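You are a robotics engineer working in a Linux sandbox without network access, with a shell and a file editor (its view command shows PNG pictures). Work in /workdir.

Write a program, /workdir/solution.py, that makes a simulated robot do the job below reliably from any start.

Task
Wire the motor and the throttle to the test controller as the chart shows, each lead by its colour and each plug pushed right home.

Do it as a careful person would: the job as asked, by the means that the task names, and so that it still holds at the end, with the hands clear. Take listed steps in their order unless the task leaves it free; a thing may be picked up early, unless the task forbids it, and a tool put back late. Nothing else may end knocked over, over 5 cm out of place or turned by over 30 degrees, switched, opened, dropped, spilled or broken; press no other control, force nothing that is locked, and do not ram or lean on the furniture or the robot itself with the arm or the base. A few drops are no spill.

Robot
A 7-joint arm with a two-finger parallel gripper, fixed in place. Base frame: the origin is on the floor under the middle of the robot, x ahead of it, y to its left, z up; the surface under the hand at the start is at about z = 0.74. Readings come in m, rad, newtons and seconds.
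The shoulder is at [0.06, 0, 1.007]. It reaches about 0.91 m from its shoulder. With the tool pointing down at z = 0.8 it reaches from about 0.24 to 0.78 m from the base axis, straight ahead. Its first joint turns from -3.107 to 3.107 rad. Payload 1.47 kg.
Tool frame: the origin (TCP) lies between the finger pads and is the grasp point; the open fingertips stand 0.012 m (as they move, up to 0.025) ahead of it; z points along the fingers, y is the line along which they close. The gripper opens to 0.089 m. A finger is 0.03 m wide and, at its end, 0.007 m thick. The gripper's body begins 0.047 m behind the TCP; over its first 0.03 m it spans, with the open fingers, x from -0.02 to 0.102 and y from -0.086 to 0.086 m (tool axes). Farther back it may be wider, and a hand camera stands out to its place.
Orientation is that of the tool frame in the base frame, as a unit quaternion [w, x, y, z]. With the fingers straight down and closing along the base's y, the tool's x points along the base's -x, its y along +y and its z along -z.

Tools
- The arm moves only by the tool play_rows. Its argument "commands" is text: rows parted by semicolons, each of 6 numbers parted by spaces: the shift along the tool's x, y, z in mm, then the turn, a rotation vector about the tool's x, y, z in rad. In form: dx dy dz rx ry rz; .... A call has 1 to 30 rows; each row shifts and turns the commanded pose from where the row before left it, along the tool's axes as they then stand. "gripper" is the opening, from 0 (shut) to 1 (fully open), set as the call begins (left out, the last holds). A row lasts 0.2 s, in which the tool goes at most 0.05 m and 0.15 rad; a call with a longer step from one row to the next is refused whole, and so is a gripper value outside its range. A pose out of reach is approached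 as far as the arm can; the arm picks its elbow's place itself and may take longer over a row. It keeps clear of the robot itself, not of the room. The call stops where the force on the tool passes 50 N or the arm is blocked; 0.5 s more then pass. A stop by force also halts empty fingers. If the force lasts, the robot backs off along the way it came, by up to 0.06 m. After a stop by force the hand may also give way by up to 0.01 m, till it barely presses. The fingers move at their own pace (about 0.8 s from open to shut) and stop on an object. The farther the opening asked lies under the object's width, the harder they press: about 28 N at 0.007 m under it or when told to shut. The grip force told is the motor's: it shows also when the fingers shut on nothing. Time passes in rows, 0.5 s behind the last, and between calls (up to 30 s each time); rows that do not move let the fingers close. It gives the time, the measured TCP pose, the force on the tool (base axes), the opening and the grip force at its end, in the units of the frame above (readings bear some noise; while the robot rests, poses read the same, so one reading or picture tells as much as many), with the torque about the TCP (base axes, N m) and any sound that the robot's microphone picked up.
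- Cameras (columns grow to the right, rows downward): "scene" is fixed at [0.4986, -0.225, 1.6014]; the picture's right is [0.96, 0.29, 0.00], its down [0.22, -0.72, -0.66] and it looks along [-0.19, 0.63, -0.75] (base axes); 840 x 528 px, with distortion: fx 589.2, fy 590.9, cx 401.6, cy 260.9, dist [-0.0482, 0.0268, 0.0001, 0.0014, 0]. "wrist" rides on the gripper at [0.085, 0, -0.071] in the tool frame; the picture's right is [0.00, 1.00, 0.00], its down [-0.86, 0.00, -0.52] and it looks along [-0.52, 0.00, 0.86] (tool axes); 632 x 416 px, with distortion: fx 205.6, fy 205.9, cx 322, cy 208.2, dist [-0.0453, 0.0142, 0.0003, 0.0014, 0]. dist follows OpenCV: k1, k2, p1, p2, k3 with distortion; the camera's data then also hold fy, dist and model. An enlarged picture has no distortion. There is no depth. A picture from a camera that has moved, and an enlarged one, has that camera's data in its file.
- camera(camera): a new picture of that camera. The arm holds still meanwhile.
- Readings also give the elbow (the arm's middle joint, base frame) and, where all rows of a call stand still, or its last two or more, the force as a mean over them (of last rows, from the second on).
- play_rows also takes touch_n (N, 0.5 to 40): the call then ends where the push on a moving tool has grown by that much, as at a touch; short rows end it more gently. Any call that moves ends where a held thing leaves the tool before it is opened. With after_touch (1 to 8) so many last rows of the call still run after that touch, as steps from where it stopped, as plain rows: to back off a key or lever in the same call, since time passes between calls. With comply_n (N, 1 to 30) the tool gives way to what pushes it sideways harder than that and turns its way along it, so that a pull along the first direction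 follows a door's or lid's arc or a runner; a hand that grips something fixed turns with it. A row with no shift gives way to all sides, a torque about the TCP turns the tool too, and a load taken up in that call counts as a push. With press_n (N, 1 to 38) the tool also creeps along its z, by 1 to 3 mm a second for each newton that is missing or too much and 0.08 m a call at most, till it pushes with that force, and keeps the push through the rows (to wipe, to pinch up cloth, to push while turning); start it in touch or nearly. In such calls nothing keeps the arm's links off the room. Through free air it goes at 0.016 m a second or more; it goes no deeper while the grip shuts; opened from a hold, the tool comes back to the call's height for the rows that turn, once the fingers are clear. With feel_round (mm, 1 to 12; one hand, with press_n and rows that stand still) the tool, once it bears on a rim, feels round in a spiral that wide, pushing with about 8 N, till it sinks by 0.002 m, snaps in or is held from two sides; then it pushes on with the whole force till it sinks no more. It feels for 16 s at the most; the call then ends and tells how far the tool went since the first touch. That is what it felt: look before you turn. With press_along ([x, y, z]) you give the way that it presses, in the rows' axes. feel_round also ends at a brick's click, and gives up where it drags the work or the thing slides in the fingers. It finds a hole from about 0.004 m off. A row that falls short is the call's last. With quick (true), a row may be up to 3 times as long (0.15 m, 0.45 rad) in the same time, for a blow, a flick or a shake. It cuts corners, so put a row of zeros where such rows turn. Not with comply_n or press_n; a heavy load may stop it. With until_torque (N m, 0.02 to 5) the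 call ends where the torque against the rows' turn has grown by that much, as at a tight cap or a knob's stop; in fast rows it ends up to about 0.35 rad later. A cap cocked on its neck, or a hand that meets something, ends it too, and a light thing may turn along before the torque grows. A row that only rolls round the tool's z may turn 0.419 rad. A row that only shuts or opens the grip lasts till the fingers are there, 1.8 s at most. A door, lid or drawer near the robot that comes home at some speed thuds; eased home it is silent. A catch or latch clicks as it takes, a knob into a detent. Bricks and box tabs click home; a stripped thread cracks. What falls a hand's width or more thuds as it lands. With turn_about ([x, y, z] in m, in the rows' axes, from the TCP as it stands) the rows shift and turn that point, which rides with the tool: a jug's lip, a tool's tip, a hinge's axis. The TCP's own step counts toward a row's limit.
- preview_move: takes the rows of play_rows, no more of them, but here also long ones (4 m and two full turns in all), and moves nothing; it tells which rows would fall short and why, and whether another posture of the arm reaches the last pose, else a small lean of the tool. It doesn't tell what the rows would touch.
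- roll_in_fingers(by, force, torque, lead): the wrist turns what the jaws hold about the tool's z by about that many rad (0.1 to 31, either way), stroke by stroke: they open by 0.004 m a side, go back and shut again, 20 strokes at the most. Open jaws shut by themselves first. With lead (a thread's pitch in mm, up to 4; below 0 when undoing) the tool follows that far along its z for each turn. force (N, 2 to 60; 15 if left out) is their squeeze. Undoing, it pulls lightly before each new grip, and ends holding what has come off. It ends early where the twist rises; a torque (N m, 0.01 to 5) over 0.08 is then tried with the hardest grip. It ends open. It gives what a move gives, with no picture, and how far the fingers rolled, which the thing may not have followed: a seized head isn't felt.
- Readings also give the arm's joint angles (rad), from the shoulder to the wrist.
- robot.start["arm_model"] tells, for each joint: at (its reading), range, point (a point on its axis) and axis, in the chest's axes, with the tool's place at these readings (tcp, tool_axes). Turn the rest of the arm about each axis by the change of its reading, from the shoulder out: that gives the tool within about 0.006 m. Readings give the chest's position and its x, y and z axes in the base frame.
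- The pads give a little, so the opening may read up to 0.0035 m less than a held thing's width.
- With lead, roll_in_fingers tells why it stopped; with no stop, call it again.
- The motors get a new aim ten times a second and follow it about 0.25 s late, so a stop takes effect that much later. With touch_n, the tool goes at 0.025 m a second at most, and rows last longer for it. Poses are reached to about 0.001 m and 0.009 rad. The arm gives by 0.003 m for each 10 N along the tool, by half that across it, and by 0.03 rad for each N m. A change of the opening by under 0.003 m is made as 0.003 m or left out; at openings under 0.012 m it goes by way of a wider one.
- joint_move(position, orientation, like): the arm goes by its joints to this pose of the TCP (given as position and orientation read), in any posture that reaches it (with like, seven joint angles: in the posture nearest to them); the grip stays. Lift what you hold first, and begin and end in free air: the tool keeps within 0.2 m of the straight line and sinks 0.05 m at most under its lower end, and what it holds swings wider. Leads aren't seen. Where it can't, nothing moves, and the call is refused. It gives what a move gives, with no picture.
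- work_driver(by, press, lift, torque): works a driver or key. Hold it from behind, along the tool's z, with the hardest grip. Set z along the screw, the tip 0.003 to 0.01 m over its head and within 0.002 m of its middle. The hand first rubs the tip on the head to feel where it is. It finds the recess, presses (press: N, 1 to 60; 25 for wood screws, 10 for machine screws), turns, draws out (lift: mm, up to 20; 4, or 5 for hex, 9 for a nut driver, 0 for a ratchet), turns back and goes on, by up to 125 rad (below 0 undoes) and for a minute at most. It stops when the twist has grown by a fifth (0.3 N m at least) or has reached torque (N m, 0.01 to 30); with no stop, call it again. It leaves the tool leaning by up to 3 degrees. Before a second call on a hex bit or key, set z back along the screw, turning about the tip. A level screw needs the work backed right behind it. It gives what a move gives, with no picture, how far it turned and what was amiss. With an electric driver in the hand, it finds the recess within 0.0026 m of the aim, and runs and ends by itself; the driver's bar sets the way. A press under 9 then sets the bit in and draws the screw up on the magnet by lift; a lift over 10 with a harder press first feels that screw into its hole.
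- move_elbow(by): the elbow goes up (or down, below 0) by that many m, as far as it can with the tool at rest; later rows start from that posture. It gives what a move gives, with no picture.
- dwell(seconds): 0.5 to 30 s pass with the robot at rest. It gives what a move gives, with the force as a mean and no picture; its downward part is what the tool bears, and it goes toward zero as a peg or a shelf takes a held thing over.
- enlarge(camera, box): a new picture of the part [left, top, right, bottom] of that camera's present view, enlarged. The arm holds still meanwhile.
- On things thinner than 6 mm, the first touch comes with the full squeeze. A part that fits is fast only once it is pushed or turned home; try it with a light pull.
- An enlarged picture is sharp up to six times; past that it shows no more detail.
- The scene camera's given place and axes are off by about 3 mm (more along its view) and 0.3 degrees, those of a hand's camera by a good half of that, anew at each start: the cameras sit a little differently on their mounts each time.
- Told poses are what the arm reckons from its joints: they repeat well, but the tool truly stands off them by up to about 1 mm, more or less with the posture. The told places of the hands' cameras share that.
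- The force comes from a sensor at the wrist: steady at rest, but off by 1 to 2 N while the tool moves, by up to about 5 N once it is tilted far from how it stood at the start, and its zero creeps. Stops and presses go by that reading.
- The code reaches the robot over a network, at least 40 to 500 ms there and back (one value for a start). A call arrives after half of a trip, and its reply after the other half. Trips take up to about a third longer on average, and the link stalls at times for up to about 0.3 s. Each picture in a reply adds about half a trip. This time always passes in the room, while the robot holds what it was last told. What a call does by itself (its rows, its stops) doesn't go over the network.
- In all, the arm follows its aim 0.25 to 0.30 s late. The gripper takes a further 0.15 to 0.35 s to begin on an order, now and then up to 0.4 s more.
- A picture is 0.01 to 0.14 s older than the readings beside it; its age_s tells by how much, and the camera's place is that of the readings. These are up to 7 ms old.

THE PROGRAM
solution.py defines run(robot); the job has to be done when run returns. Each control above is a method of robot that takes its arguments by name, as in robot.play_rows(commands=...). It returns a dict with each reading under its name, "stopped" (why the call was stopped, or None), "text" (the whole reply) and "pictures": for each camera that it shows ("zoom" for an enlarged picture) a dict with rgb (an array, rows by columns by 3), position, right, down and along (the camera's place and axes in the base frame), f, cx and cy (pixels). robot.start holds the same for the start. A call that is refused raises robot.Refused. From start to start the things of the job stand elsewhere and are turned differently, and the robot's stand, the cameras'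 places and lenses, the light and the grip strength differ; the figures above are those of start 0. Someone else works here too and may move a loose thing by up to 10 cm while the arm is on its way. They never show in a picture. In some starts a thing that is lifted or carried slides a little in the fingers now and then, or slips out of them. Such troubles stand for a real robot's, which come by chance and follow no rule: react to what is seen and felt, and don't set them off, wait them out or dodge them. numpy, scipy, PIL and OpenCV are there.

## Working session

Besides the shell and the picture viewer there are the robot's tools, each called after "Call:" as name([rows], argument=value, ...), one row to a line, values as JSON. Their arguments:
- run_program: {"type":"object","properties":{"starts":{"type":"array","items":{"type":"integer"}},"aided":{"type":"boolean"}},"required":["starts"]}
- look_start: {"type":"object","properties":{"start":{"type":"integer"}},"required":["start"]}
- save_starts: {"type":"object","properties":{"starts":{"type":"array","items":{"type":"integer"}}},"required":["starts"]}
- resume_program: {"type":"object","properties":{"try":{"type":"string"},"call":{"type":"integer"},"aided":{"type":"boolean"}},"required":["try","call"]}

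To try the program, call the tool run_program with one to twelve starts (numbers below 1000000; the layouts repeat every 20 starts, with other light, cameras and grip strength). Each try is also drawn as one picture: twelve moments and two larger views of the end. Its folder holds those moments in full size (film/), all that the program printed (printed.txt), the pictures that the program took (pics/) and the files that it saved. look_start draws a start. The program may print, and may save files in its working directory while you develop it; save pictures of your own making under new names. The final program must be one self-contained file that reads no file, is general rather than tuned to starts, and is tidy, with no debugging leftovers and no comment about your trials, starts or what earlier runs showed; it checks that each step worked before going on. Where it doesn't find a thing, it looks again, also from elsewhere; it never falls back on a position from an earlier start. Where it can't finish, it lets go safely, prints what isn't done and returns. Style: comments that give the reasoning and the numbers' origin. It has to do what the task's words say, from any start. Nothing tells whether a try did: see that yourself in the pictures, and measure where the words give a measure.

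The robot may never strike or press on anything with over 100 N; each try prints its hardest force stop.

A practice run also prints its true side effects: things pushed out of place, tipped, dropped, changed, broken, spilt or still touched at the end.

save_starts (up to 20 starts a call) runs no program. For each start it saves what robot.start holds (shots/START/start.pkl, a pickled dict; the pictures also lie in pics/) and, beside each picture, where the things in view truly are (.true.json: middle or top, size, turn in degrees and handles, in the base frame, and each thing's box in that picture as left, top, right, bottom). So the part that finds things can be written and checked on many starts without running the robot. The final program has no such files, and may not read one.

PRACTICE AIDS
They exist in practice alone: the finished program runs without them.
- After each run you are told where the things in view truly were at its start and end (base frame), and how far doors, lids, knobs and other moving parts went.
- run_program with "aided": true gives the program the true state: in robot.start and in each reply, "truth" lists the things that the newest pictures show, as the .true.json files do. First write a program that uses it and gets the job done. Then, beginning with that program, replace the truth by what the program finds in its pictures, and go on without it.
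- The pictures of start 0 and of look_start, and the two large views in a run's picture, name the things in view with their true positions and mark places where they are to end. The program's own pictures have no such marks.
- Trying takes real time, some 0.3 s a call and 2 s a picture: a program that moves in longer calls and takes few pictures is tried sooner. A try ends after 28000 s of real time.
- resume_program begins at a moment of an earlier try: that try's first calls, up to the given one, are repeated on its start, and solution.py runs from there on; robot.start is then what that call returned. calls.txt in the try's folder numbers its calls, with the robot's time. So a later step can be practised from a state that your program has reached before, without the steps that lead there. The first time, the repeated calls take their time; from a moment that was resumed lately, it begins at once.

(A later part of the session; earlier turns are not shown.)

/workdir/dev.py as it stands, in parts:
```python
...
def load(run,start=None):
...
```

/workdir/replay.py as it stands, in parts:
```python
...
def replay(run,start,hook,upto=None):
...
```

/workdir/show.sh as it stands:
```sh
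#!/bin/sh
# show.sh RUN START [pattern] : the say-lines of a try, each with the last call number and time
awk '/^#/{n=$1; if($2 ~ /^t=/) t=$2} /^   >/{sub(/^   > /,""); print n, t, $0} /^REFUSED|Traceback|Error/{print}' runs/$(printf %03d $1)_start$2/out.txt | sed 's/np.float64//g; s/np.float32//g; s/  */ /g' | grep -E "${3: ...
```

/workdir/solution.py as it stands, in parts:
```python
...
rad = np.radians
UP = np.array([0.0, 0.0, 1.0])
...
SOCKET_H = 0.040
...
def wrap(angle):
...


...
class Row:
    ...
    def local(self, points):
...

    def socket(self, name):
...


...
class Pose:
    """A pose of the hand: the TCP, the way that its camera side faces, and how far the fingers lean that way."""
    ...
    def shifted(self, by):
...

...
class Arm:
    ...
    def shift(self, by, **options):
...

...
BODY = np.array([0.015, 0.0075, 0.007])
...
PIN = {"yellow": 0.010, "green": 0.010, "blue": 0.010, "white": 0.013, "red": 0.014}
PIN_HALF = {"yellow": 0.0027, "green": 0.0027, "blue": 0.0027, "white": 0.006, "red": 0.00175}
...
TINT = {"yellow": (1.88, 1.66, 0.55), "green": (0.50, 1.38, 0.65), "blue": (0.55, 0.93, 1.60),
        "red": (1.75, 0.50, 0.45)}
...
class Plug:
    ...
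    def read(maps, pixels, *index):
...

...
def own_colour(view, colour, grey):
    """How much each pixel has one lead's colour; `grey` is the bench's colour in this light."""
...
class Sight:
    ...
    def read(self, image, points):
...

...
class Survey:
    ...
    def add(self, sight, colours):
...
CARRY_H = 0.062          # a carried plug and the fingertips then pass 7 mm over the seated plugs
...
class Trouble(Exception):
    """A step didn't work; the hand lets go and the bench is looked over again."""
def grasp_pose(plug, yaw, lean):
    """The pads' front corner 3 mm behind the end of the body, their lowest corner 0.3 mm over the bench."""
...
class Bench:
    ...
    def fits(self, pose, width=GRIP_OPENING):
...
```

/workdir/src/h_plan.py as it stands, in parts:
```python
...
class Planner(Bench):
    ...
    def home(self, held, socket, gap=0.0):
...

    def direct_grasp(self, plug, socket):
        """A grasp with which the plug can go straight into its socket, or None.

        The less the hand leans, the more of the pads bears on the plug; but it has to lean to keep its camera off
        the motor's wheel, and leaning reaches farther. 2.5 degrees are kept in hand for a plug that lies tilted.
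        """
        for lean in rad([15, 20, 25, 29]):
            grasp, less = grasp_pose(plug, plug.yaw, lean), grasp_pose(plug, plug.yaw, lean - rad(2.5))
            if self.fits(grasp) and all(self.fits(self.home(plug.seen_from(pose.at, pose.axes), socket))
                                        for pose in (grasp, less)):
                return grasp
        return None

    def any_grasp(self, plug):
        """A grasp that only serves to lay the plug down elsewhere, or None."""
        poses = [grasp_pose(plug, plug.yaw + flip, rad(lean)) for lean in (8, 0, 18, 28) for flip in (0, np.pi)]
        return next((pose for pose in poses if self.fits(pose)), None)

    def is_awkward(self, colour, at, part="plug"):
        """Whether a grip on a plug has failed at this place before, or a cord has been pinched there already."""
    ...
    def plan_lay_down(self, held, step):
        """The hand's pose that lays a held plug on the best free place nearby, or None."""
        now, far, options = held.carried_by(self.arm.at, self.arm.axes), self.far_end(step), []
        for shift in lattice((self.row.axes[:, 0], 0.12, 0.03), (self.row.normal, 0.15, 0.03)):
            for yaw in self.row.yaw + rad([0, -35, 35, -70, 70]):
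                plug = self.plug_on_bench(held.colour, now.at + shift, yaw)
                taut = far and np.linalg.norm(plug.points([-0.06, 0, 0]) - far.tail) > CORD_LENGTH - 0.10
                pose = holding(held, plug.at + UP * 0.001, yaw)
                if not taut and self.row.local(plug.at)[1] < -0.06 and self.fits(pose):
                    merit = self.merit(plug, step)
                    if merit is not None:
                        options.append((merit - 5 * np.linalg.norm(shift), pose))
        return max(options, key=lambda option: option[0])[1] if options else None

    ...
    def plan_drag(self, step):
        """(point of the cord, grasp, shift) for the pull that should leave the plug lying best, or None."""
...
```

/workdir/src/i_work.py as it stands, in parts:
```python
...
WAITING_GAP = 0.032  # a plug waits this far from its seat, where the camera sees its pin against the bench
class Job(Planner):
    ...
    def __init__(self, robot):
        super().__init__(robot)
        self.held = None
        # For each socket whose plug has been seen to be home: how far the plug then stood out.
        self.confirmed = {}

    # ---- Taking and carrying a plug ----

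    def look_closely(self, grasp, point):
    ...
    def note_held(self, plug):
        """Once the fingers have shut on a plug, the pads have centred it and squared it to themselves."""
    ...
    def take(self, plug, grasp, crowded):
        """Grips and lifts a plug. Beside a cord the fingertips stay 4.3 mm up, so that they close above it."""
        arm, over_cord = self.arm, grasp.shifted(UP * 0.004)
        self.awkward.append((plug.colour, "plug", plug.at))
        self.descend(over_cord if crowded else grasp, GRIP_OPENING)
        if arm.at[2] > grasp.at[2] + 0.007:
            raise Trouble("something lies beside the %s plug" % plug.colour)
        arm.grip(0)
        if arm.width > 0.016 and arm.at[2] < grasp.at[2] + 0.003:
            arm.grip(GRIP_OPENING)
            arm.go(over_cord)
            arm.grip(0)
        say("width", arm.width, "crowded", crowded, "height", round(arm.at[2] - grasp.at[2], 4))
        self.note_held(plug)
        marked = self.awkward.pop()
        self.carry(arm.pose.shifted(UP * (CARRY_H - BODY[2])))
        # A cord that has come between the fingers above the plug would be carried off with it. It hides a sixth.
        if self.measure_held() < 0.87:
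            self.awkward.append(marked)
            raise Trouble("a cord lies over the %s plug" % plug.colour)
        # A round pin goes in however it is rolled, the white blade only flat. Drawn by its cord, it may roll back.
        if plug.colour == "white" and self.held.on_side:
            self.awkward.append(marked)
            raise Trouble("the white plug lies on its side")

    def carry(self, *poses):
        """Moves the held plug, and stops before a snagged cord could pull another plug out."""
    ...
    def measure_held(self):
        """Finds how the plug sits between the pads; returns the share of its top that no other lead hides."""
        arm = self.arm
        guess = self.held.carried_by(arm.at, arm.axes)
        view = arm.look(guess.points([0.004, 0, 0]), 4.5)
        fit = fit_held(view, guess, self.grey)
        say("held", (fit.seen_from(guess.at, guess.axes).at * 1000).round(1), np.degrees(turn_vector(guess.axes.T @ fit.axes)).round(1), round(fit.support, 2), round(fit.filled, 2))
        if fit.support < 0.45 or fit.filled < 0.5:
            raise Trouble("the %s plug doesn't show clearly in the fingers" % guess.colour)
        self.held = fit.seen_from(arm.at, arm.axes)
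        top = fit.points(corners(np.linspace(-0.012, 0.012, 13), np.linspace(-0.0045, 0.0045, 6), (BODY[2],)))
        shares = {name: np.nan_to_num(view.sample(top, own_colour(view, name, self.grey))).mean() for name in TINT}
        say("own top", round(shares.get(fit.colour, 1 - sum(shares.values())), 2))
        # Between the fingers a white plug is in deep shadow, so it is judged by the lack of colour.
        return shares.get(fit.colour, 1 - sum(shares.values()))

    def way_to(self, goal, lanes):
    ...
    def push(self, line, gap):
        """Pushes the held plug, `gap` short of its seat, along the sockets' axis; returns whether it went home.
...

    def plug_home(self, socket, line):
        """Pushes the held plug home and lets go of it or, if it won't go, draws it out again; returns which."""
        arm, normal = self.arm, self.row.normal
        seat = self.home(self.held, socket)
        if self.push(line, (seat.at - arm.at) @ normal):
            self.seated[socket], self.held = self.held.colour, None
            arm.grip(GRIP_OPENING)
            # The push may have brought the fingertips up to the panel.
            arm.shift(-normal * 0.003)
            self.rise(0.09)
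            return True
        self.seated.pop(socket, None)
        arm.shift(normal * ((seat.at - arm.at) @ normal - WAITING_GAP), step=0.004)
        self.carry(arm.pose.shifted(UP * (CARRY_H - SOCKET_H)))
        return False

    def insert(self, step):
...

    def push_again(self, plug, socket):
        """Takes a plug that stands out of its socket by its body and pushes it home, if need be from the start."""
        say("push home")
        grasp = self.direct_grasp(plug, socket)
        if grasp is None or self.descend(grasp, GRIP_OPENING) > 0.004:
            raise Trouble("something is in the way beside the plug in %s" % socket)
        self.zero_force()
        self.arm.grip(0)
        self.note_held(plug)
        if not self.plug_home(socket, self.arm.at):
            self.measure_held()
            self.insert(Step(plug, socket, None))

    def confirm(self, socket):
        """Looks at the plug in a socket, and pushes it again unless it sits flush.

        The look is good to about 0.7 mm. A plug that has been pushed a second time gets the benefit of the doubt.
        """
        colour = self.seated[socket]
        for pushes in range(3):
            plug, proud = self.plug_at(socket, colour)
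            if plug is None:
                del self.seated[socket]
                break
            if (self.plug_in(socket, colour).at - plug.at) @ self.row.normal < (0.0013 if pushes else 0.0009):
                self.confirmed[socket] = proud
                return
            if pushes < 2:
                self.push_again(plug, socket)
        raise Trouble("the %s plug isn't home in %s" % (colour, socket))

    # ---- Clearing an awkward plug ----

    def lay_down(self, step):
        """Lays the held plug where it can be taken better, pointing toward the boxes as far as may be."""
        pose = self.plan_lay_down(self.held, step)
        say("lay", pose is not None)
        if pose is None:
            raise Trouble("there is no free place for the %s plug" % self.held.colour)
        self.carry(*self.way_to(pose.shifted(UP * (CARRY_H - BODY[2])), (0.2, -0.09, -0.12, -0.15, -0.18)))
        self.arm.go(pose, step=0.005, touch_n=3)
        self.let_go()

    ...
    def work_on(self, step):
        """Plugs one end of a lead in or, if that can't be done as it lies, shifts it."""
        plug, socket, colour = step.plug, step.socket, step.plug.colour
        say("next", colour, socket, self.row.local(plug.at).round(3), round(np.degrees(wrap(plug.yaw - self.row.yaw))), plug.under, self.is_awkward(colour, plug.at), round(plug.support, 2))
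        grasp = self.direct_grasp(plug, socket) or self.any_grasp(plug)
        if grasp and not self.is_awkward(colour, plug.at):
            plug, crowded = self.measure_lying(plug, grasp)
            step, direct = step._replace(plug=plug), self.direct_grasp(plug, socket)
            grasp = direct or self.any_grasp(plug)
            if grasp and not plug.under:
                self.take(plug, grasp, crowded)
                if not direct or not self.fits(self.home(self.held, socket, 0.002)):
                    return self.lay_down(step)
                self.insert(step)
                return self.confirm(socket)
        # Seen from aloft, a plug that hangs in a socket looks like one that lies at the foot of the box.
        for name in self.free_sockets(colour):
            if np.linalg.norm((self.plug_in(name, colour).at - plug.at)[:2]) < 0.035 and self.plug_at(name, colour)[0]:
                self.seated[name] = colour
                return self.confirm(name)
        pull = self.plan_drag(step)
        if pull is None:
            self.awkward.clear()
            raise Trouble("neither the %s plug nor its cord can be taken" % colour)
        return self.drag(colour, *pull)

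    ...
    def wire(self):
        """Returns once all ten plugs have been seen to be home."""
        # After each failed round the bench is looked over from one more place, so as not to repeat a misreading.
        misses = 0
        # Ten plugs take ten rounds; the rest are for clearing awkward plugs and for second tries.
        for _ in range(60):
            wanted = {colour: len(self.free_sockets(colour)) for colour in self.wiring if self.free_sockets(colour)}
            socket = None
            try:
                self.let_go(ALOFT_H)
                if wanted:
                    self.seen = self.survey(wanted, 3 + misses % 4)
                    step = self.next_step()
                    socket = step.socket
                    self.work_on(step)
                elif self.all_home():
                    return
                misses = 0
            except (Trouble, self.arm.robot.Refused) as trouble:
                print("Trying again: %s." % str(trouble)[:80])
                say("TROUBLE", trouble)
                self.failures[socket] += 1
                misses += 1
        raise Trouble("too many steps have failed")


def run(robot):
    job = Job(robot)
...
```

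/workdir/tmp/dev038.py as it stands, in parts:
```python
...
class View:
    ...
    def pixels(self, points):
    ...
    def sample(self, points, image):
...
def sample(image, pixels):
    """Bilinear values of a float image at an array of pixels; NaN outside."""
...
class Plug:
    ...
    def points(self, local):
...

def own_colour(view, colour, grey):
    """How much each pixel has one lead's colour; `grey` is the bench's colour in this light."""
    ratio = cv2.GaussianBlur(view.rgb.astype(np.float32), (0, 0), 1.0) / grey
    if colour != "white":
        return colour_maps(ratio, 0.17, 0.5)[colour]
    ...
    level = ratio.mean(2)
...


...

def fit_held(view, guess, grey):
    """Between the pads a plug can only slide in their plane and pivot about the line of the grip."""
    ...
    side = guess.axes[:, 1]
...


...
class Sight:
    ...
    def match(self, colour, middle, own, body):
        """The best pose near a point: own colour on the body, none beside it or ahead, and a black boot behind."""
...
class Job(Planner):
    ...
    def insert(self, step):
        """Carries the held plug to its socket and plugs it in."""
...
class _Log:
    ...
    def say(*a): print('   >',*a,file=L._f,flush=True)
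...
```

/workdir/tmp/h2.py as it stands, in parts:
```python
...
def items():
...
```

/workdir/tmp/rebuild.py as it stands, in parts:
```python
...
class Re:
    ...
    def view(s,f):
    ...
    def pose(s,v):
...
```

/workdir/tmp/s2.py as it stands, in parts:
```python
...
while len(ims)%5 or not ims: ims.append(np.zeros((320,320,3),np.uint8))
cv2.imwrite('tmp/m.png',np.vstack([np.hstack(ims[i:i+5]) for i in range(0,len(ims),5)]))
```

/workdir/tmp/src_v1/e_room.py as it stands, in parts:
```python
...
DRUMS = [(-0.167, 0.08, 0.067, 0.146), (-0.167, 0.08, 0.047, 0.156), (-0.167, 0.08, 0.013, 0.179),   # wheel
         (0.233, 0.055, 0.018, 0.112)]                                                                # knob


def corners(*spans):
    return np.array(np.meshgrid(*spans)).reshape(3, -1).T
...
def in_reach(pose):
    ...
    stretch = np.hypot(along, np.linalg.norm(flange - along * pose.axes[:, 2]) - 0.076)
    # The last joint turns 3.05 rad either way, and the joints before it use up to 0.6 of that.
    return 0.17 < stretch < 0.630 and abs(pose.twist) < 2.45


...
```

```bash
cd /workdir; cat mkresume.py; python3 - <<'EOF'
import pickle,numpy as np
o=pickle.load(open('/workdir/tmp/wind.pkl','rb'))
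print(sorted(abs(x[7]) for x in o if x[-1])[-12:], sorted(abs(x[5]) for x in o)[-12:])
EOF
ls tmp/*.py | tr '\n' ' '; sed -n 1,60p tmp/rebuild.py
```

```text
# mkresume.py RUN:START:CALL ... : appends to the built solution.py a harness that restores the state of whichever
# of these moments it is resumed from, confirms unconfirmed sockets, and goes on with wire.
import sys,re; sys.path.insert(0,'.')
from dev import *
import pickle,os
from replay import replay
ALL=[]
for a in sys.argv[1:]:
    run,st,call=map(int,a.split(':'))
    cache='tmp/state2_%d_%d_%d.pkl'%(run,st,call)
    if not os.path.exists(cache):
        box={}
        def hook(ns):
            i=ns['Job'].__init__
            def init(self,r): i(self,r); box['j']=self
            ns['Job'].__init__=init
        try: replay(run,st,hook,call)
        except BaseException as e: print('replay',repr(e))
        j=box['j']
        pickle.dump(dict(at=j.arm.at.tolist(),row=(j.row.origin.tolist(),float(j.row.yaw)),seated=dict(j.seated),confirmed=sorted(j.confirmed),wiring=j.wiring,eye=j.arm.eye_error.tolist(),grey=j.grey.tolist()),open(cache,'wb'))
    ALL.append(pickle.load(open(cache,'rb'))); print(a,ALL[-1]['seated'],ALL[-1]['confirmed'])
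s=open('solution.py').read()
s=s.replace('\n# ---- development logger','''
ALL=%r
def prepare(self):
    S=min(ALL,key=lambda S:np.linalg.norm(self.arm.at-S['at']))
    self.row=Row(*S['row']); self.seated=S['seated']; self.confirmed=set(S['confirmed']); self.wiring=S['wiring']; self.arm.eye_error=np.array(S['eye']); self.grey=np.array(S['grey'],np.float32)
    self.among_leads=True
    self.let_go()
    for name in set(self.seated)-self.confirmed: self.confirm(name)
Job.prepare=prepare
_run0=run
def run(robot):
    o=robot.play_rows(commands='0 0 0 0 0 0'); o['pictures']=robot.camera(camera='wrist')['pictures']; robot.start=o
    _run0(robot)
# ---- development logger'''%(ALL,))
open('solution.py','w').write(s)
[96, 96, 96, 96, 96, 96, 96, 96, 96, 96, 96, 267] [76, 76, 77, 77, 77, 80, 80, 80, 80, 81, 83, 169]
tmp/a_core_027.py tmp/ba.py tmp/c1.py tmp/c2.py tmp/c3.py tmp/cap.py tmp/col.py tmp/d1.py tmp/d2.py tmp/dev.py tmp/dev038.py tmp/e1.py tmp/e2.py tmp/e3.py tmp/e4.py tmp/ed23.py tmp/ed24.py tmp/ed25.py tmp/ed26.py tmp/ed27.py tmp/ed28.py tmp/ed29.py tmp/ed30.py tmp/ed31.py tmp/exp1.py tmp/f1.py tmp/final_v1.py tmp/foot.py tmp/foot2.py tmp/gaps.py tmp/geo.py tmp/h1.py tmp/h2.py tmp/h3.py tmp/h4.py tmp/h_work_old.py tmp/k1.py tmp/k2.py tmp/k3.py tmp/last10.py tmp/lay.py tmp/lib.py tmp/mk1.py tmp/p1.py tmp/p2.py tmp/p3.py tmp/prof.py tmp/r1.py tmp/r2.py tmp/r512.py tmp/r520.py tmp/rebuild.py tmp/row.py tmp/s1.py tmp/s2.py tmp/sheet.py tmp/sol_011.py tmp/stage1.py tmp/t1.py tmp/t2.py tmp/t3.py tmp/t4.py tmp/t5.py tmp/t6.py tmp/t7.py tmp/t8.py tmp/v2.py tmp/wh.py tmp/wind.py # rebuild a survey of a final-build try from its saved pictures
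import sys,glob,json,pickle,cv2,numpy as np,types,importlib.util
def module(path):
    ns=types.ModuleType('S'); ns.say=lambda *a:print('  say',*a); src=open(path).read().split('# ---- development logger')[0]; exec(compile(src,path,'exec'),ns.__dict__); return ns
class Re:
    def __init__(s,S,run,st,U,yaw=np.pi/4):
        s.S,s.d=S,f'runs/{run}_start{st}/pics/'
        rb=types.SimpleNamespace(start=pickle.load(open(f'shots/{st}/start.pkl','rb')))
        s.job=j=S.Job(rb); a=j.arm
        best=None
        for f in sorted(glob.glob(s.d+'0[0-3]*_zoom.png')):
            v=s.view(f)
            if v.f[0]>5.5*a.lens.f[0] and v.f[0]<6.5*a.lens.f[0]:
                s.pose(v); off,miss=S.camera_offset(v,a.at,a.axes,0.0302); best=off; print('eye',f,off,np.sort(miss)[18]); break
        a.eye_error=best
        row=S.Row([U[0],U[1],0.74],yaw); j.row=S.Row(row.base([0.233,0.0140,0]),yaw)
        j.wiring={'yellow':('U','A'),'green':('V','C'),'blue':('W','B'),'white':('motor HALL','HALL'),'red':('SPEED','OUT')}
    def view(s,f):
        if isinstance(f,int): f=s.d+'%03d_zoom.png'%f
        j=json.load(open(f[:-4]+'.json')); j['rgb']=cv2.imread(f)[...,::-1].copy(); return s.S.View(j)
    def pose(s,v):
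        a=s.job.arm; a.axes=v.axes@a.mount.T; a.at=v.at-a.axes@a.eye; a.pose=s.S.Pose.of(a.at,a.axes)
    def survey(s,nums,seated):
        j=s.job; S=s.S; j.seated={n:c for c,p in j.wiring.items() for n in p if n in seated}
        wanted={c:len(j.free_sockets(c)) for c in j.wiring if j.free_sockets(c)}
        j.seen=S.Survey(j.row)
        for k in nums:
            v=s.view(k); s.pose(v); v.at=v.at+j.arm.axes@j.arm.eye_error; j.arm.width=0.0888
            j.seen.add(S.Sight(v,j.row,j.arm,j.seated),wanted)
        return j
def draw(S,j,paths,box=(-0.42,0.15,-0.3,0.02),k=3):
    tint={'yellow':(0,220,255),'green':(0,200,0),'blue':(255,120,0),'white':(255,255,255),'red':(0,0,255)}
    im=np.clip(sum(j.seen.maps[c][...,None]*np.array(t) for c,t in tint.items())+40,0,255).astype(np.uint8)
    im=cv2.resize(im,None,fx=k,fy=k); px=lambda p:tuple(((j.row.local(p)[:2]-S.FIELD[::2])/S.Survey.CELL*k+k/2).astype(int).tolist())
    for path,col in paths:
        for p in path: cv2.circle(im,px(p),2,col,-1)
    a=((np.array(box[::2])-S.FIELD[::2])/S.Survey.CELL*k).astype(int); b=((np.array(box[1::2])-S.FIELD[::2])/S.Survey.CELL*k).astype(int)
    return im[a[1]:b[1],a[0]:b[0]][::-1]
```

```bash
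cd /workdir; cat replay.py; ls -la tmp/*.pkl | awk '{print $5,$9}' | sort -n | tail -8; sed -n 1,40p tmp/cap.py
```

```text
# replay(run,start,hook): runs the try's own solution.py against its logged replies; hook(ns) may patch it first.
from dev import *
class Refused(Exception): pass
class End(BaseException): pass
def replay(run,start,hook,upto=None):
    L=load(run,start); src=open(folder(run,start)+'/solution.py').read().split('# ---- development logger')[0]
    ns={'say':lambda *a:None,'print':lambda *a:None}; exec(compile(src,'sol','exec'),ns)
    class Rb:
        n=0; k=0
        def __getattr__(s,name):
            def call(**kw):
                s.k+=1
                if s.k>=len(L) or (upto and s.n>=upto): raise End
                nm,kw0,o=L[s.k]; assert nm==name,(s.k,nm,name)
                if isinstance(o,str): raise Refused(o)
                s.n+=1; return o
            return call
    rb=Rb(); rb.start=L[0][2]; rb.Refused=Refused; ns['rb']=rb
    hook(ns)
    try: ns['run'](rb)
    except End: pass
    return ns
def pack(p): return (p.colour,p.at,p.axes,p.support,p.under)
51042 tmp/foot.pkl
61722 tmp/k1.pkl
147552 tmp/s1_fits.pkl
4726623 tmp/held_8_11.pkl
9453035 tmp/held_8_19.pkl
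16542674 tmp/held_8_5.pkl
18905853 tmp/held_8_0.pkl
19693645 tmp/held_8_2.pkl
# cap.py RUN START : replays a try and stores the state at each plan_drag
import sys; sys.path.insert(0,'.')
from replay import *
import os
run,st=int(sys.argv[1]),int(sys.argv[2]); upto=int(sys.argv[3]) if len(sys.argv)>3 else None; out=[]
def hook(ns):
    old=ns['Planner'].plan_drag
    def plan_drag(self,step):
        r=old(self,step)
        out.append(dict(call=ns['rb'].n,row=(self.row.origin,self.row.yaw),seated=dict(self.seated),wiring=self.wiring,awkward=list(self.awkward),
            maps={k:(v*255).astype(np.uint8) for k,v in self.seen.maps.items()},plugs={k:[pack(p) for p in v] for k,v in self.seen.plugs.items()},
            step=(pack(step.plug),step.socket,step.other and pack(step.other)),old=r and (r[0],r[2]),start=ns['rb'].start))
        out[-1].pop('start')
        return r
    ns['Planner'].plan_drag=plan_drag
try: replay(run,st,hook,upto)
except BaseException as e: print('replay',repr(e))
os.makedirs('tmp/drags',exist_ok=True); pickle.dump(out,open('tmp/drags/%d_%d.pkl'%(run,st),'wb')); print(run,st,[o['call'] for o in out])
```

```bash
cd /workdir; mkdir -p tmp/pin; cat > tmp/pin.py <<'EOF'
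# pin.py RUN START [UPTO]: replays a try; for each held look stores colour shares along the pin, and a crop
import sys; sys.path.insert(0,'.')
from replay import *
run,st=int(sys.argv[1]),int(sys.argv[2]); upto=int(sys.argv[3]) if len(sys.argv)>3 else None; out=[]
def hook(ns):
    old=ns['fit_held']
    def fit_held(view,guess,grey):
        fit=old(view,guess,grey)
        tip=0.015+ns['PIN'][fit.colour]
        xs=np.arange(0.015,tip+0.0001,0.0005); ys=np.arange(-0.006,0.0061,0.001)
        top=0.004 if fit.colour=='white' else 0.0
        pts=fit.points(np.stack(np.meshgrid(xs,ys,[top],indexing='ij'),-1)[:,:,0])
        sh={n:np.nan_to_num(view.sample(pts,ns['own_colour'](view,n,grey))) for n in ns['TINT']}
        out.append(dict(call=ns['rb'].n,colour=fit.colour,xs=xs,sh=sh,rgb=view.rgb[::2,::2].copy(),px=view.pixels(pts[:,6])/2))
        return fit
    ns['fit_held']=fit_held
try: replay(run,st,hook,upto)
except BaseException as e: print('replay',repr(e))
pickle.dump(out,open('tmp/pin/%d_%d.pkl'%(run,st),'wb')); print(run,st,len(out))
EOF
export OMP_NUM_THREADS=1 OPENBLAS_NUM_THREADS=1; (echo 38 717 1150; for s in 700 702 712 716 720 722 732 736 737 705 709; do echo 38 $s; done) | timeout 570 xargs -P2 -L1 python3 tmp/pin.py
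```

```text
replay AssertionError((620, 'enlarge', 'play_rows'))
38 700 20
38 717 29
replay AssertionError((697, 'enlarge', 'play_rows'))
38 702 20
replay AssertionError((706, 'enlarge', 'play_rows'))
38 712 21
replay AssertionError((569, 'joint_move', 'play_rows'))
38 716 20
replay AssertionError((686, 'enlarge', 'play_rows'))
38 720 22
replay AssertionError((678, 'enlarge', 'play_rows'))
38 722 20
```

```bash
cd /workdir; pkill -f tmp/pin.py; cat > tmp/pin2.py <<'EOF'
import pickle,glob,numpy as np
rows=[]
for f in sorted(glob.glob('tmp/pin/*.pkl')):
    for o in pickle.load(open(f,'rb')):
        m=(o['xs']>=0.0169)&(o['xs']<=o['xs'][-1]-0.0019)
        tot=sum(o['sh'].values())[:,5:8].mean(1)
        rows.append((round(float(tot[m].mean()),2),round(float(tot[m].max()),2),f[8:-4],o['call'],o['colour'],np.round(tot[::2],1).tolist()))
rows.sort(reverse=True)
print(len(rows))
for r in rows[:16]: print(r[:5],[round(x,1) for x in r[5]])
EOF
python3 tmp/pin2.py
```

```text
152
(0.54, 1.0, '38_717', 689, 'yellow') [0.0, 0.3, 1.0, 1.0, 1.0, 1.0, 0.0, 0.0, 0.0, 0.0, 0.0]
(0.48, 1.0, '38_717', 1049, 'yellow') [0.0, 1.0, 1.0, 1.0, 1.0, 0.3, 0.0, 0.0, 0.0, 0.0, 0.0]
(0.35, 1.0, '38_717', 905, 'yellow') [1.0, 1.0, 1.0, 1.0, 0.6, 0.0, 0.0, 0.0, 0.0, 0.0, 0.0]
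(0.33, 1.0, '38_717', 956, 'yellow') [1.0, 1.0, 1.0, 1.0, 0.3, 0.0, 0.0, 0.0, 0.0, 0.0, 0.0]
(0.33, 1.0, '38_717', 878, 'yellow') [1.0, 1.0, 1.0, 1.0, 0.3, 0.0, 0.0, 0.0, 0.0, 0.0, 0.0]
(0.32, 1.0, '38_717', 1047, 'yellow') [0.0, 0.0, 0.0, 0.0, 0.0, 0.0, 0.3, 1.0, 1.0, 1.0, 1.0]
(0.31, 1.0, '38_717', 931, 'yellow') [1.0, 1.0, 1.0, 1.0, 0.1, 0.0, 0.0, 0.0, 0.0, 0.0, 0.0]
(0.31, 1.0, '38_717', 880, 'yellow') [1.0, 1.0, 1.0, 1.0, 0.1, 0.0, 0.0, 0.0, 0.0, 0.0, 0.0]
(0.3, 1.0, '38_717', 982, 'yellow') [1.0, 1.0, 1.0, 1.0, 0.0, 0.0, 0.0, 0.0, 0.0, 0.0, 0.0]
(0.23, 1.0, '38_717', 666, 'yellow') [1.0, 1.0, 1.0, 1.0, 0.0, 0.0, 0.0, 0.0, 0.0, 0.0, 0.0]
(0.06, 0.73, '38_720', 562, 'green') [1.0, 1.0, 0.7, 0.0, 0.0, 0.0, 0.0, 0.0, 0.0, 0.0, 0.0]
(0.0, 0.01, '38_720', 380, 'red') [0.3, 0.1, 0.0, 0.0, 0.0, 0.0, 0.0, 0.0, 0.0, 0.0, 0.0, 0.0, 0.0, 0.0, 0.0]
(0.0, 0.01, '38_720', 332, 'red') [0.1, 0.0, 0.0, 0.0, 0.0, 0.0, 0.0, 0.0, 0.0, 0.0, 0.0, 0.0, 0.0, 0.0, 0.0]
(0.0, 0.0, '38_722', 607, 'red') [0.1, 0.0, 0.0, 0.0, 0.0, 0.0, 0.0, 0.0, 0.0, 0.0, 0.0, 0.0, 0.0, 0.0, 0.0]
(0.0, 0.0, '38_722', 605, 'red') [0.1, 0.0, 0.0, 0.0, 0.0, 0.0, 0.0, 0.0, 0.0, 0.0, 0.0, 0.0, 0.0, 0.0, 0.0]
(0.0, 0.0, '38_722', 560, 'red') [0.0, 0.0, 0.0, 0.0, 0.0, 0.0, 0.0, 0.0, 0.0, 0.0, 0.0, 0.0, 0.0, 0.0, 0.0]
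```

```bash
cd /workdir; python3 - <<'EOF'
import pickle,cv2,numpy as np
ims=[]
for f,calls in (('38_720',(562,380)),('38_717',(663,666,689,1047,1049,982))):
    D=pickle.load(open('tmp/pin/%s.pkl'%f,'rb'))
    for c in calls:
        o=[o for o in D if o['call']==c][0]; im=cv2.resize(o['rgb'][...,::-1],(420,276)); k=420/o['rgb'].shape[1]
        for p in o['px'][::4]: cv2.circle(im,tuple((p*k).astype(int).tolist()),1,(255,0,255),-1)
        cv2.putText(im,'%s #%d'%(f,c),(4,16),0,.55,(0,255,255),2); ims.append(im)
cv2.imwrite('tmp/m.png',np.vstack([np.hstack(ims[:4]),np.hstack(ims[4:])]))
EOF
./show.sh 38 720 "next green|held|TROUBLE|lying green|drag|lay|pushed" | tail -22 | cut -c1-150
```

```text
#490 t=907.7 drag score -1.83 473
#495 t=916.5 drag green [-0.168 -0.122 0.002] [ 0.022 -0.033 0. ] 0.95 -0.002 0.989
#519 t=960.8 next green V [-0.207 -0.113 0.007] 60 yellow False 0.89
#523 t=967.0 lying green [-0.2078 -0.115 0.0086] [-2.9 1.9 60.8] 0.94 0.74 0.67 yellow
#523 t=967.0 drag score -3.32 442
#526 t=972.3 drag green [-0.16 -0.139 0.002] [ 0.196 -0.101 0. ] 0.95 -0.002 0.977
#551 t=1022.9 next green V [-0.004 -0.232 0.007] 72 None False 1.0
#555 t=1030.6 lying green [-0.0062 -0.2325 0.007 ] [ 6.5 -2.5 81.6] 1.0 0.54 1.0 None
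#562 t=1042.7 held [-1.4 0.8 7.3] [ 0.2 29.4 0.2] 0.68 1.0
#563 t=1056.4 TROUBLE the green lead couldn't be carried on
#582 t=1092.2 next green V [-0.135 -0.118 0.007] 48 None False 1.0
#587 t=1099.0 lying green [-0.1288 -0.1206 0.0071] [-14.2 -7.3 46.4] 1.0 0.64 1.0 None
#594 t=1111.1 held [ 2. 0.6 13.8] [ 0.3 -8.4 0.4] 0.72 1.0
#594 t=1111.1 lay True
#612 t=1154.6 next green V [-0.16 -0.208 0.007] 78 None False 1.0
#616 t=1161.9 lying green [-0.1607 -0.2107 0.0083] [-0.8 -0.6 77.3] 1.0 0.82 1.0 None
#623 t=1174.2 held [-0.2 1. 0.1] [-0. 0.1 -0.1] 0.71 1.0
#625 t=1188.2 held [-0.6 -0.9 0.1] [-0.1 0.2 0.2] 0.67 1.0
#641 t=1209.1 pushed 16.2 14.6 30 snap False left [-0. -5.1 -0.2] off line [0. 0.3]
#679 t=1267.4 pushed 3.0 -0.2 40 False left [ 2.3 -7.1 0.6] off line [ 0. -0.9]
#710 t=1320.1 pushed 3.8 0.4 42 False left [ 2.3 -7.6 1.2] off line [0.1 0.2]
#762 t=1388.2 pushed 4.1 -0.1 38 False left [ 1.5 -9.2 1.7] off line [ 0.1 -0.7]
```

View /workdir/tmp/m.png

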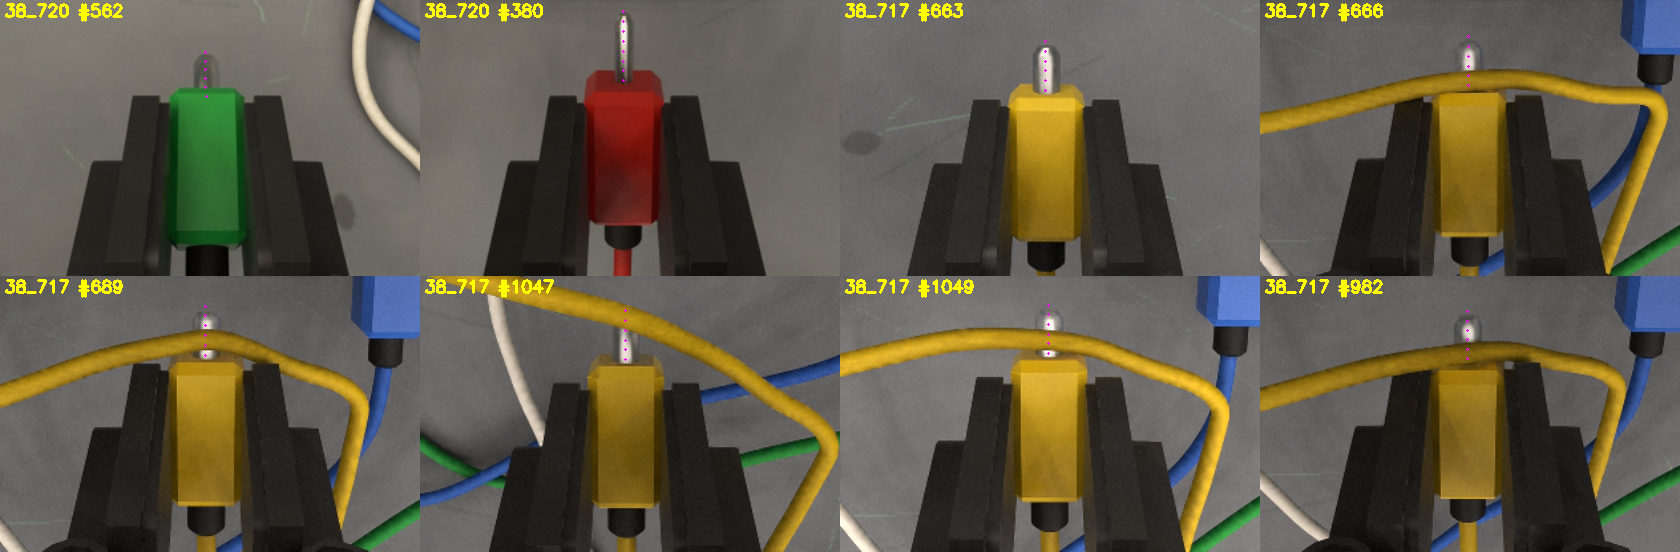

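```bash
cd /workdir; python3 - <<'EOF'
import re,glob,collections
for d in sorted(glob.glob('runs/038_start*')):
    if '717' in d: continue
    seq=collections.defaultdict(list); last=None
    for l in open(d+'/out.txt'):
        m=re.match(r'   > seated (motor HALL|\w+) \[ *(\S+).*\] (\S+) (\S+) (\w+) (\S+)',l)
        if m: last=m[1]; seq[last].append('%.1f'%float(m[6])+('S' if m[5]=='True' else ''))
        elif l.startswith('   > push home'): seq[last].append('P')
    print(d[-3:],' | '.join('%s %s'%(k[:3],' '.join(v)) for k,v in seq.items()))
EOF
```

```text
700 U 0.9 1.3 1.3 1.3 | W 0.8 0.8 P 1.1 1.0 1.1 | A 0.5 0.6 0.6 | B 0.4 0.5 P 0.8 0.8 | mot 0.8 0.8 0.8 | HAL 0.5 0.4 | C 0.5 0.4 | V 1.1 1.1 1.1 1.1 | SPE 0.5 0.4 | OUT 0.9 0.8
702 U 0.7 0.9 0.9 0.8 | B 0.4 0.5 0.5 | A 0.4 0.5 0.5 | W 0.8 0.8 0.8 0.8 | HAL 0.8 0.7 | mot 0.8 0.8 P 1.1 1.1 1.1 | C 0.5 0.5 P 0.5 0.5 | V 0.7 0.7 0.7 0.8 | SPE 0.6 0.6 | OUT 0.9 0.9
705 A 0.4 0.4 0.5 | U 0.8 0.9 0.8 0.8 | W 0.8 0.8 0.9 | B 0.4 0.6 0.5 | mot 0.8 0.9 0.8 | HAL 0.5 0.5 0.5 | C 0.5 0.4 0.5 | V 0.8 0.7 P 1.1 1.1 1.1 | SPE 0.4 0.4 P 0.8 0.8 | OUT 0.8 0.8
709 U 0.8 0.8 P 1.0 1.1 1.1 | A 0.4 0.5 0.5 | B 0.5 0.5 0.5 | W 0.9 0.8 0.9 | mot 0.8 0.8 0.9 | HAL 0.5 0.5 P 0.8 0.7 | C 0.4 0.4 0.4 | V 1.0 1.0 0.9 | SPE 0.4 0.5 | OUT 0.8 0.8
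712 B 0.6 0.9 | C 0.6 0.6 | U 1.0 1.0 P 1.2 1.1 1.1 | W 0.9 1.1 1.1 | V 0.9 0.9 1.0 | A 0.7 0.7 | mot 0.9 0.9 P 1.2 1.2 | HAL 0.6 0.6 | SPE 0.6 0.6 | OUT 0.9 0.9
716 A 0.5 0.6 0.6 | B 12.8 0.5 0.5 0.5 | W 0.9 0.9 0.9 | C 0.5 0.5 0.6 | U 0.8 0.9 P 1.0 1.0 1.1 | V 1.2 1.1 1.1 | mot 0.9 0.9 0.9 | HAL 0.5 0.6 P 0.6 0.6 | SPE 0.5 0.5 | OUT 0.8 0.8
720 U 0.9 1.3 1.4 P 1.1 1.1 1.1 | W 0.9 0.9 0.9 0.9 | A 0.5 0.5 P 0.7 0.8 0.8 | B 0.5 0.6 0.5 | mot 0.8 0.8 0.8 0.8 | HAL 0.5 0.6 P 0.8 0.8 | SPE 0.5 0.5 | OUT 0.8 0.9 | C 0.5 0.4 0.4 | V 0.9 0.8 0.8 0.9
722 U 1.0 1.0 1.1 1.1 | B 0.4 0.4 0.5 0.5 | A 0.5 0.5 0.6 0.5 | W 1.0 1.0 1.0 1.1 | HAL 0.4 0.5 0.5 | mot 0.8 0.9 0.9 0.9 | C 0.4 0.5 P 0.5 0.5 0.5 | V 0.9 0.9 0.9 0.9 | SPE 0.3 0.5 0.5 | OUT 0.8 0.8 P 0.9 0.8
732 B 0.5 0.9 0.9 | C 0.6 0.7 0.7 | U 0.9 0.9 0.9 0.9 | W 0.9 1.4 1.4 1.4 | V 0.9 0.8 0.9 0.9 | A 0.6 0.6 P 0.8 0.8 0.8 | mot 0.9 0.9 0.9 0.8 | HAL 0.6 0.6 P 0.8 0.8 | SPE 0.6 0.7 | OUT 1.0 0.9
736 A 0.7 0.8 | B 14.0S 0.6 0.7 | W 0.9 1.0 1.0 | C 0.6 0.7 | U 1.0 1.1 P 1.1 1.1 1.2 | V 0.9 0.9 0.9 | mot 0.8 0.9 P 1.2 1.2 | HAL 0.6 0.6 | SPE 0.5 0.6 | OUT 1.0 1.0
737 B 0.3 0.4 P 0.5 0.5 0.5 | W 0.9 1.1 1.1 1.1 | U 0.8 0.9 0.9 0.9 | A 0.5 0.5 0.5 0.5 | mot 0.8 0.8 0.8 0.8 | HAL 0.4 0.4 0.4 | C 0.4 0.4 0.4 | V 0.8 0.8 0.7 0.8 | SPE 0.4 0.4 P 0.5 0.5 | OUT 0.8 0.8
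```

```bash
cd /workdir; cp -r src tmp/src_v2; python3 - <<'EOF'
def sub(p,a,b):
    s=open(p).read(); assert s.count(a)==1,(p,a,s.count(a)); open(p,'w').write(s.replace(a,b))
P='src/h_plan.py'; W='src/i_work.py'
sub(P,'''    def direct_grasp(self, plug, socket):
''','''    def turn_needed(self, plug, socket):
        """How far a plug has to be turned on its way into its socket.

        One that points more than 120 degrees away from the boxes has to swing round by its outer side. The other way
        round, its cord would ring it and come to lie across its pin.
        """
        outward = rad(60 if socket == self.wiring[plug.colour][1] else -60)
        return wrap(self.row.yaw - plug.yaw - outward) + outward

    def direct_grasp(self, plug, socket):
''')
sub(P,'''        """
        for lean in rad([15, 20, 25, 29]):
''','''        """
        start, end = Pose(plug.at, plug.yaw, 0.0), Pose(self.row.socket(socket), self.row.yaw, 0.0)
        if abs(end.yaw - start.yaw - self.turn_needed(plug, socket)) > np.pi:
            return None
        for lean in rad([15, 20, 25, 29]):
''')
sub(P,'''    def any_grasp(self, plug):
        """A grasp that only serves to lay the plug down elsewhere, or None."""
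        poses = [grasp_pose(plug, plug.yaw + flip, rad(lean)) for lean in (8, 0, 18, 28) for flip in (0, np.pi)]
        return next((pose for pose in poses if self.fits(pose)), None)
''','''    def any_grasp(self, plug, socket):
        """A grasp that only serves to lay the plug down elsewhere, with all but 70 degrees of its turn done; or None."""
        poses = [grasp_pose(plug, plug.yaw + flip, rad(lean)) for lean in (8, 0, 18, 28) for flip in (0, np.pi)]
        needed = self.turn_needed(plug, socket)
        return next((pose for pose in poses if abs(pose.twist + needed) < TWIST + rad(70) and self.fits(pose)), None)
''')
sub(P,'''                if not taut and self.row.local(plug.at)[1] < -0.06 and self.fits(pose):
''','''                wound = abs(pose.yaw - self.arm.pose.yaw - self.turn_needed(now, step.socket)) > np.pi
                if not taut and not wound and self.row.local(plug.at)[1] < -0.06 and self.fits(pose):
''')
E='src/e_room.py'
sub(E,'''    # The last joint turns 3.05 rad either way, and the joints before it use up to 0.6 of that.
    return 0.17 < stretch < 0.630 and abs(pose.twist) < 2.45
''','''    return 0.17 < stretch < 0.630 and abs(pose.twist) < TWIST
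''')
sub(E,'''         (0.233, 0.055, 0.018, 0.112)]                                                                # knob
''','''         (0.233, 0.055, 0.018, 0.112)]                                                                # knob
# The last joint turns 3.05 rad either way, and the joints before it use up to 0.6 of that.
TWIST = 2.45
''')
sub(W,'''        self.confirmed = {}
''','''        self.confirmed = {}
        # Sockets whose plug has to be drawn by its cord before it is taken again, to shed a cord round its pin.
        self.fouled = set()
''')
sub(W,'''        if self.measure_held() < 0.87:
''','''        if self.measure_held()[0] < 0.87:
''')
sub(W,'''        """Finds how the plug sits between the pads; returns the share of its top that no other lead hides."""
''','''        """Finds how the plug sits between the pads; returns the shares of its top and its pin that no cord hides."""
''')
sub(W,'''        shares = {name: np.nan_to_num(view.sample(top, own_colour(view, name, self.grey))).mean() for name in TINT}
        say("own top", round(shares.get(fit.colour, 1 - sum(shares.values())), 2))
        # Between the fingers a white plug is in deep shadow, so it is judged by the lack of colour.
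        return shares.get(fit.colour, 1 - sum(shares.values()))
''','''        pin = fit.points(corners(BODY[0] + np.arange(0.002, PIN[fit.colour] - 0.0019, 0.0005), (-0.001, 0, 0.001),
                                 (PIN_HALF[fit.colour][1] * (fit.colour == "white"),)))
        maps = {name: own_colour(view, name, self.grey) for name in TINT}
        on_top, on_pin = ({name: np.nan_to_num(view.sample(points, maps[name])).mean() for name in maps}
                          for points in (top, pin))
        say("own top", round(on_top.get(fit.colour, 1 - sum(on_top.values())), 2), "pin", round(1 - sum(on_pin.values()), 2))
        # Between the fingers a white plug is in deep shadow, so like a pin it is judged by the lack of colour.
        return on_top.get(fit.colour, 1 - sum(on_top.values())), 1 - sum(on_pin.values())
''')
sub(W,'''    def plug_home(self, socket, line):
        """Pushes the held plug home and lets go of it or, if it won't go, draws it out again; returns which."""
        arm, normal = self.arm, self.row.normal
        seat = self.home(self.held, socket)
        if self.push(line, (seat.at - arm.at) @ normal):
''','''    def draw_out(self, socket):
        """Takes the held plug straight back from its socket and up to where it waits."""
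        arm, normal = self.arm, self.row.normal
        self.seated.pop(socket, None)
        arm.shift(normal * ((self.home(self.held, socket, WAITING_GAP).at - arm.at) @ normal), step=0.004)
        self.carry(arm.pose.shifted(UP * (CARRY_H - SOCKET_H)))

    def plug_home(self, socket, line):
        """Pushes the held plug home and lets go of it or, if it won't go, draws it out again; returns which."""
        arm, normal = self.arm, self.row.normal
        if self.push(line, (self.home(self.held, socket).at - arm.at) @ normal):
''')
sub(W,'''        self.seated.pop(socket, None)
        arm.shift(normal * ((seat.at - arm.at) @ normal - WAITING_GAP), step=0.004)
        self.carry(arm.pose.shifted(UP * (CARRY_H - SOCKET_H)))
        return False
''','''        self.draw_out(socket)
        return False
''')
sub(W,'''            self.measure_held()
            if not self.fits(self.home(self.held, socket, 0.003)):
''','''            # A cord across the pin would be pinched against the panel. It hides a fifth of the pin or more.
            if self.measure_held()[1] < 0.85:
                self.fouled.add(socket)
                raise Trouble("a cord lies across the %s pin" % colour)
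            if not self.fits(self.home(self.held, socket, 0.003)):
''')
sub(W,'''    def push_again(self, plug, socket):
        """Takes a plug that stands out of its socket by its body and pushes it home, if need be from the start."""
        say("push home")
        grasp = self.direct_grasp(plug, socket)
''','''    def take_seated(self, plug, socket):
        """Grips a plug that sits in its socket."""
        grasp = self.direct_grasp(plug, socket)
''')
sub(W,'''        self.note_held(plug)
        if not self.plug_home(socket, self.arm.at):
''','''        self.note_held(plug)

    def push_again(self, plug, socket):
        """Pushes home a plug that stands out of its socket, if need be from the start."""
        say("push home")
        self.take_seated(plug, socket)
        if not self.plug_home(socket, self.arm.at):
''')
sub(W,'''        The look is good to about 0.7 mm. A plug that has been pushed a second time gets the benefit of the doubt.
''','''        The look is good to about 0.7 mm. A plug that has been pushed a second time gets the benefit of the doubt.
        One that still stands out after a third push has something behind it, and is taken out again.
''')
sub(W,'''                self.push_again(plug, socket)
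        raise Trouble("the %s plug isn't home in %s" % (colour, socket))
''','''                self.push_again(plug, socket)
            else:
                self.fouled.add(socket)
                self.take_seated(plug, socket)
                self.draw_out(socket)
        raise Trouble("the %s plug isn't home in %s" % (colour, socket))
''')
sub(W,'''        if pose is None:
            raise Trouble("there is no free place for the %s plug" % self.held.colour)
''','''        if pose is None:
            self.fouled.add(step.socket)
            raise Trouble("there is no free place for the %s plug" % self.held.colour)
''')
sub(W,'''        grasp = self.direct_grasp(plug, socket) or self.any_grasp(plug)
        if grasp and not self.is_awkward(colour, plug.at):
''','''        grasp = self.direct_grasp(plug, socket) or self.any_grasp(plug, socket)
        if grasp and not self.is_awkward(colour, plug.at) and socket not in self.to_drag:
''')
sub(W,'''            grasp = direct or self.any_grasp(plug)
''','''            grasp = direct or self.any_grasp(plug, socket)
''')
sub(W,'''        pull = self.plan_drag(step)
''','''        self.to_drag.discard(socket)
        pull = self.plan_drag(step)
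''')
sub(W,'''        # Sockets whose plug has to be drawn by its cord before it is taken again, to shed a cord round its pin.
''','''        # Sockets whose plug has to be drawn by its cord before it is taken again.
''')
sub(W,'''        if plug.colour == "white" and self.held.on_side:
            self.awkward.append(marked)''','''        if plug.colour == "white" and self.held.on_side:
            self.awkward.append(marked)''')
s=open(W).read().replace('self.fouled','self.to_drag'); open(W,'w').write(s)
sub(W,'''                misses += 1
        raise Trouble("too many steps have failed")
''','''                misses += 1
                if misses > 15:
                    break
        raise Trouble("too many steps have failed")
''')
EOF
./final.sh; cp tmp/final_v1.py solution.py; sed -n '/def draw_out/,/def drag/p' src/i_work.py | grep -v "say(" | head -130
```

```text
solution.py: 1298: 121
    def draw_out(self, socket):
        """Takes the held plug straight back from its socket and up to where it waits."""
        arm, normal = self.arm, self.row.normal
        self.seated.pop(socket, None)
        arm.shift(normal * ((self.home(self.held, socket, WAITING_GAP).at - arm.at) @ normal), step=0.004)
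        self.carry(arm.pose.shifted(UP * (CARRY_H - SOCKET_H)))

    def plug_home(self, socket, line):
        """Pushes the held plug home and lets go of it or, if it won't go, draws it out again; returns which."""
        arm, normal = self.arm, self.row.normal
        if self.push(line, (self.home(self.held, socket).at - arm.at) @ normal):
            self.seated[socket], self.held = self.held.colour, None
            arm.grip(GRIP_OPENING)
            # The push may have brought the fingertips up to the panel.
            arm.shift(-normal * 0.003)
            self.rise(0.09)
            return True
        self.draw_out(socket)
        return False

    def insert(self, step):
        """Carries the held plug to its socket and plugs it in."""
        row, socket, colour = self.row, step.socket, self.held.colour
        waiting = self.home(self.held, socket, WAITING_GAP).shifted(UP * (CARRY_H - SOCKET_H))
        self.carry(*self.way_to(waiting, self.lanes(step)))
        for right, up in AIMS:
            # A cord across the pin would be pinched against the panel. It hides a fifth of the pin or more.
            if self.measure_held()[1] < 0.85:
                self.to_drag.add(socket)
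                raise Trouble("a cord lies across the %s pin" % colour)
            if not self.fits(self.home(self.held, socket, 0.003)):
                raise Trouble("the %s plug has slid in the fingers" % colour)
            before = self.home(self.held, socket, PIN[colour] + 0.0045).shifted(row.axes @ [right, 0, up])
            self.carry(before.shifted(-row.normal * 0.005), before)
            self.zero_force()
            if self.plug_home(socket, before.at):
                return
        raise Trouble("the %s plug doesn't go into %s" % (colour, socket))

    def plug_at(self, socket, colour):
        """Looks straight down on a socket; returns its plug or None, and how far that stands out by the box's foot."""
        guess = self.plug_in(socket, colour)
        self.station(SOCKETS[socket], -0.035, 0.19, 20, width=GRIP_OPENING)
        view = self.arm.look(guess.at, 5)
        fit = fit_seated(view, guess, self.grey)
        proud = (guess.at - fit.at) @ self.row.normal - foot_shift(view, self.row, socket)
        return (Plug(colour, fit.at, guess.axes) if fit.support > 0.55 and fit.filled > 0.5 else None), proud

    def take_seated(self, plug, socket):
        """Grips a plug that sits in its socket."""
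        grasp = self.direct_grasp(plug, socket)
        if grasp is None or self.descend(grasp, GRIP_OPENING) > 0.004:
            raise Trouble("something is in the way beside the plug in %s" % socket)
        self.zero_force()
        self.arm.grip(0)
        self.note_held(plug)

    def push_again(self, plug, socket):
        """Pushes home a plug that stands out of its socket, if need be from the start."""
        self.take_seated(plug, socket)
        if not self.plug_home(socket, self.arm.at):
            self.measure_held()
            self.insert(Step(plug, socket, None))

    def confirm(self, socket):
        """Looks at the plug in a socket, and pushes it again unless it sits flush.

        The look is good to about 0.7 mm. A plug that has been pushed a second time gets the benefit of the doubt.
        One that still stands out after a third push has something behind it, and is taken out again.
        """
        colour = self.seated[socket]
        for pushes in range(3):
            plug, proud = self.plug_at(socket, colour)
            if plug is None:
                del self.seated[socket]
                break
            if (self.plug_in(socket, colour).at - plug.at) @ self.row.normal < (0.0013 if pushes else 0.0009):
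                self.confirmed[socket] = proud
                return
            if pushes < 2:
                self.push_again(plug, socket)
            else:
                self.to_drag.add(socket)
                self.take_seated(plug, socket)
                self.draw_out(socket)
        raise Trouble("the %s plug isn't home in %s" % (colour, socket))

    # ---- Clearing an awkward plug ----

    def lay_down(self, step):
        """Lays the held plug where it can be taken better, pointing toward the boxes as far as may be."""
        pose = self.plan_lay_down(self.held, step)
        if pose is None:
            self.to_drag.add(step.socket)
            raise Trouble("there is no free place for the %s plug" % self.held.colour)
        self.carry(*self.way_to(pose.shifted(UP * (CARRY_H - BODY[2])), (0.2, -0.09, -0.12, -0.15, -0.18)))
        self.arm.go(pose, step=0.005, touch_n=3)
        self.let_go()
    def drag(self, colour, point, grasp, shift):
python3.13: No module named pyflakes
```

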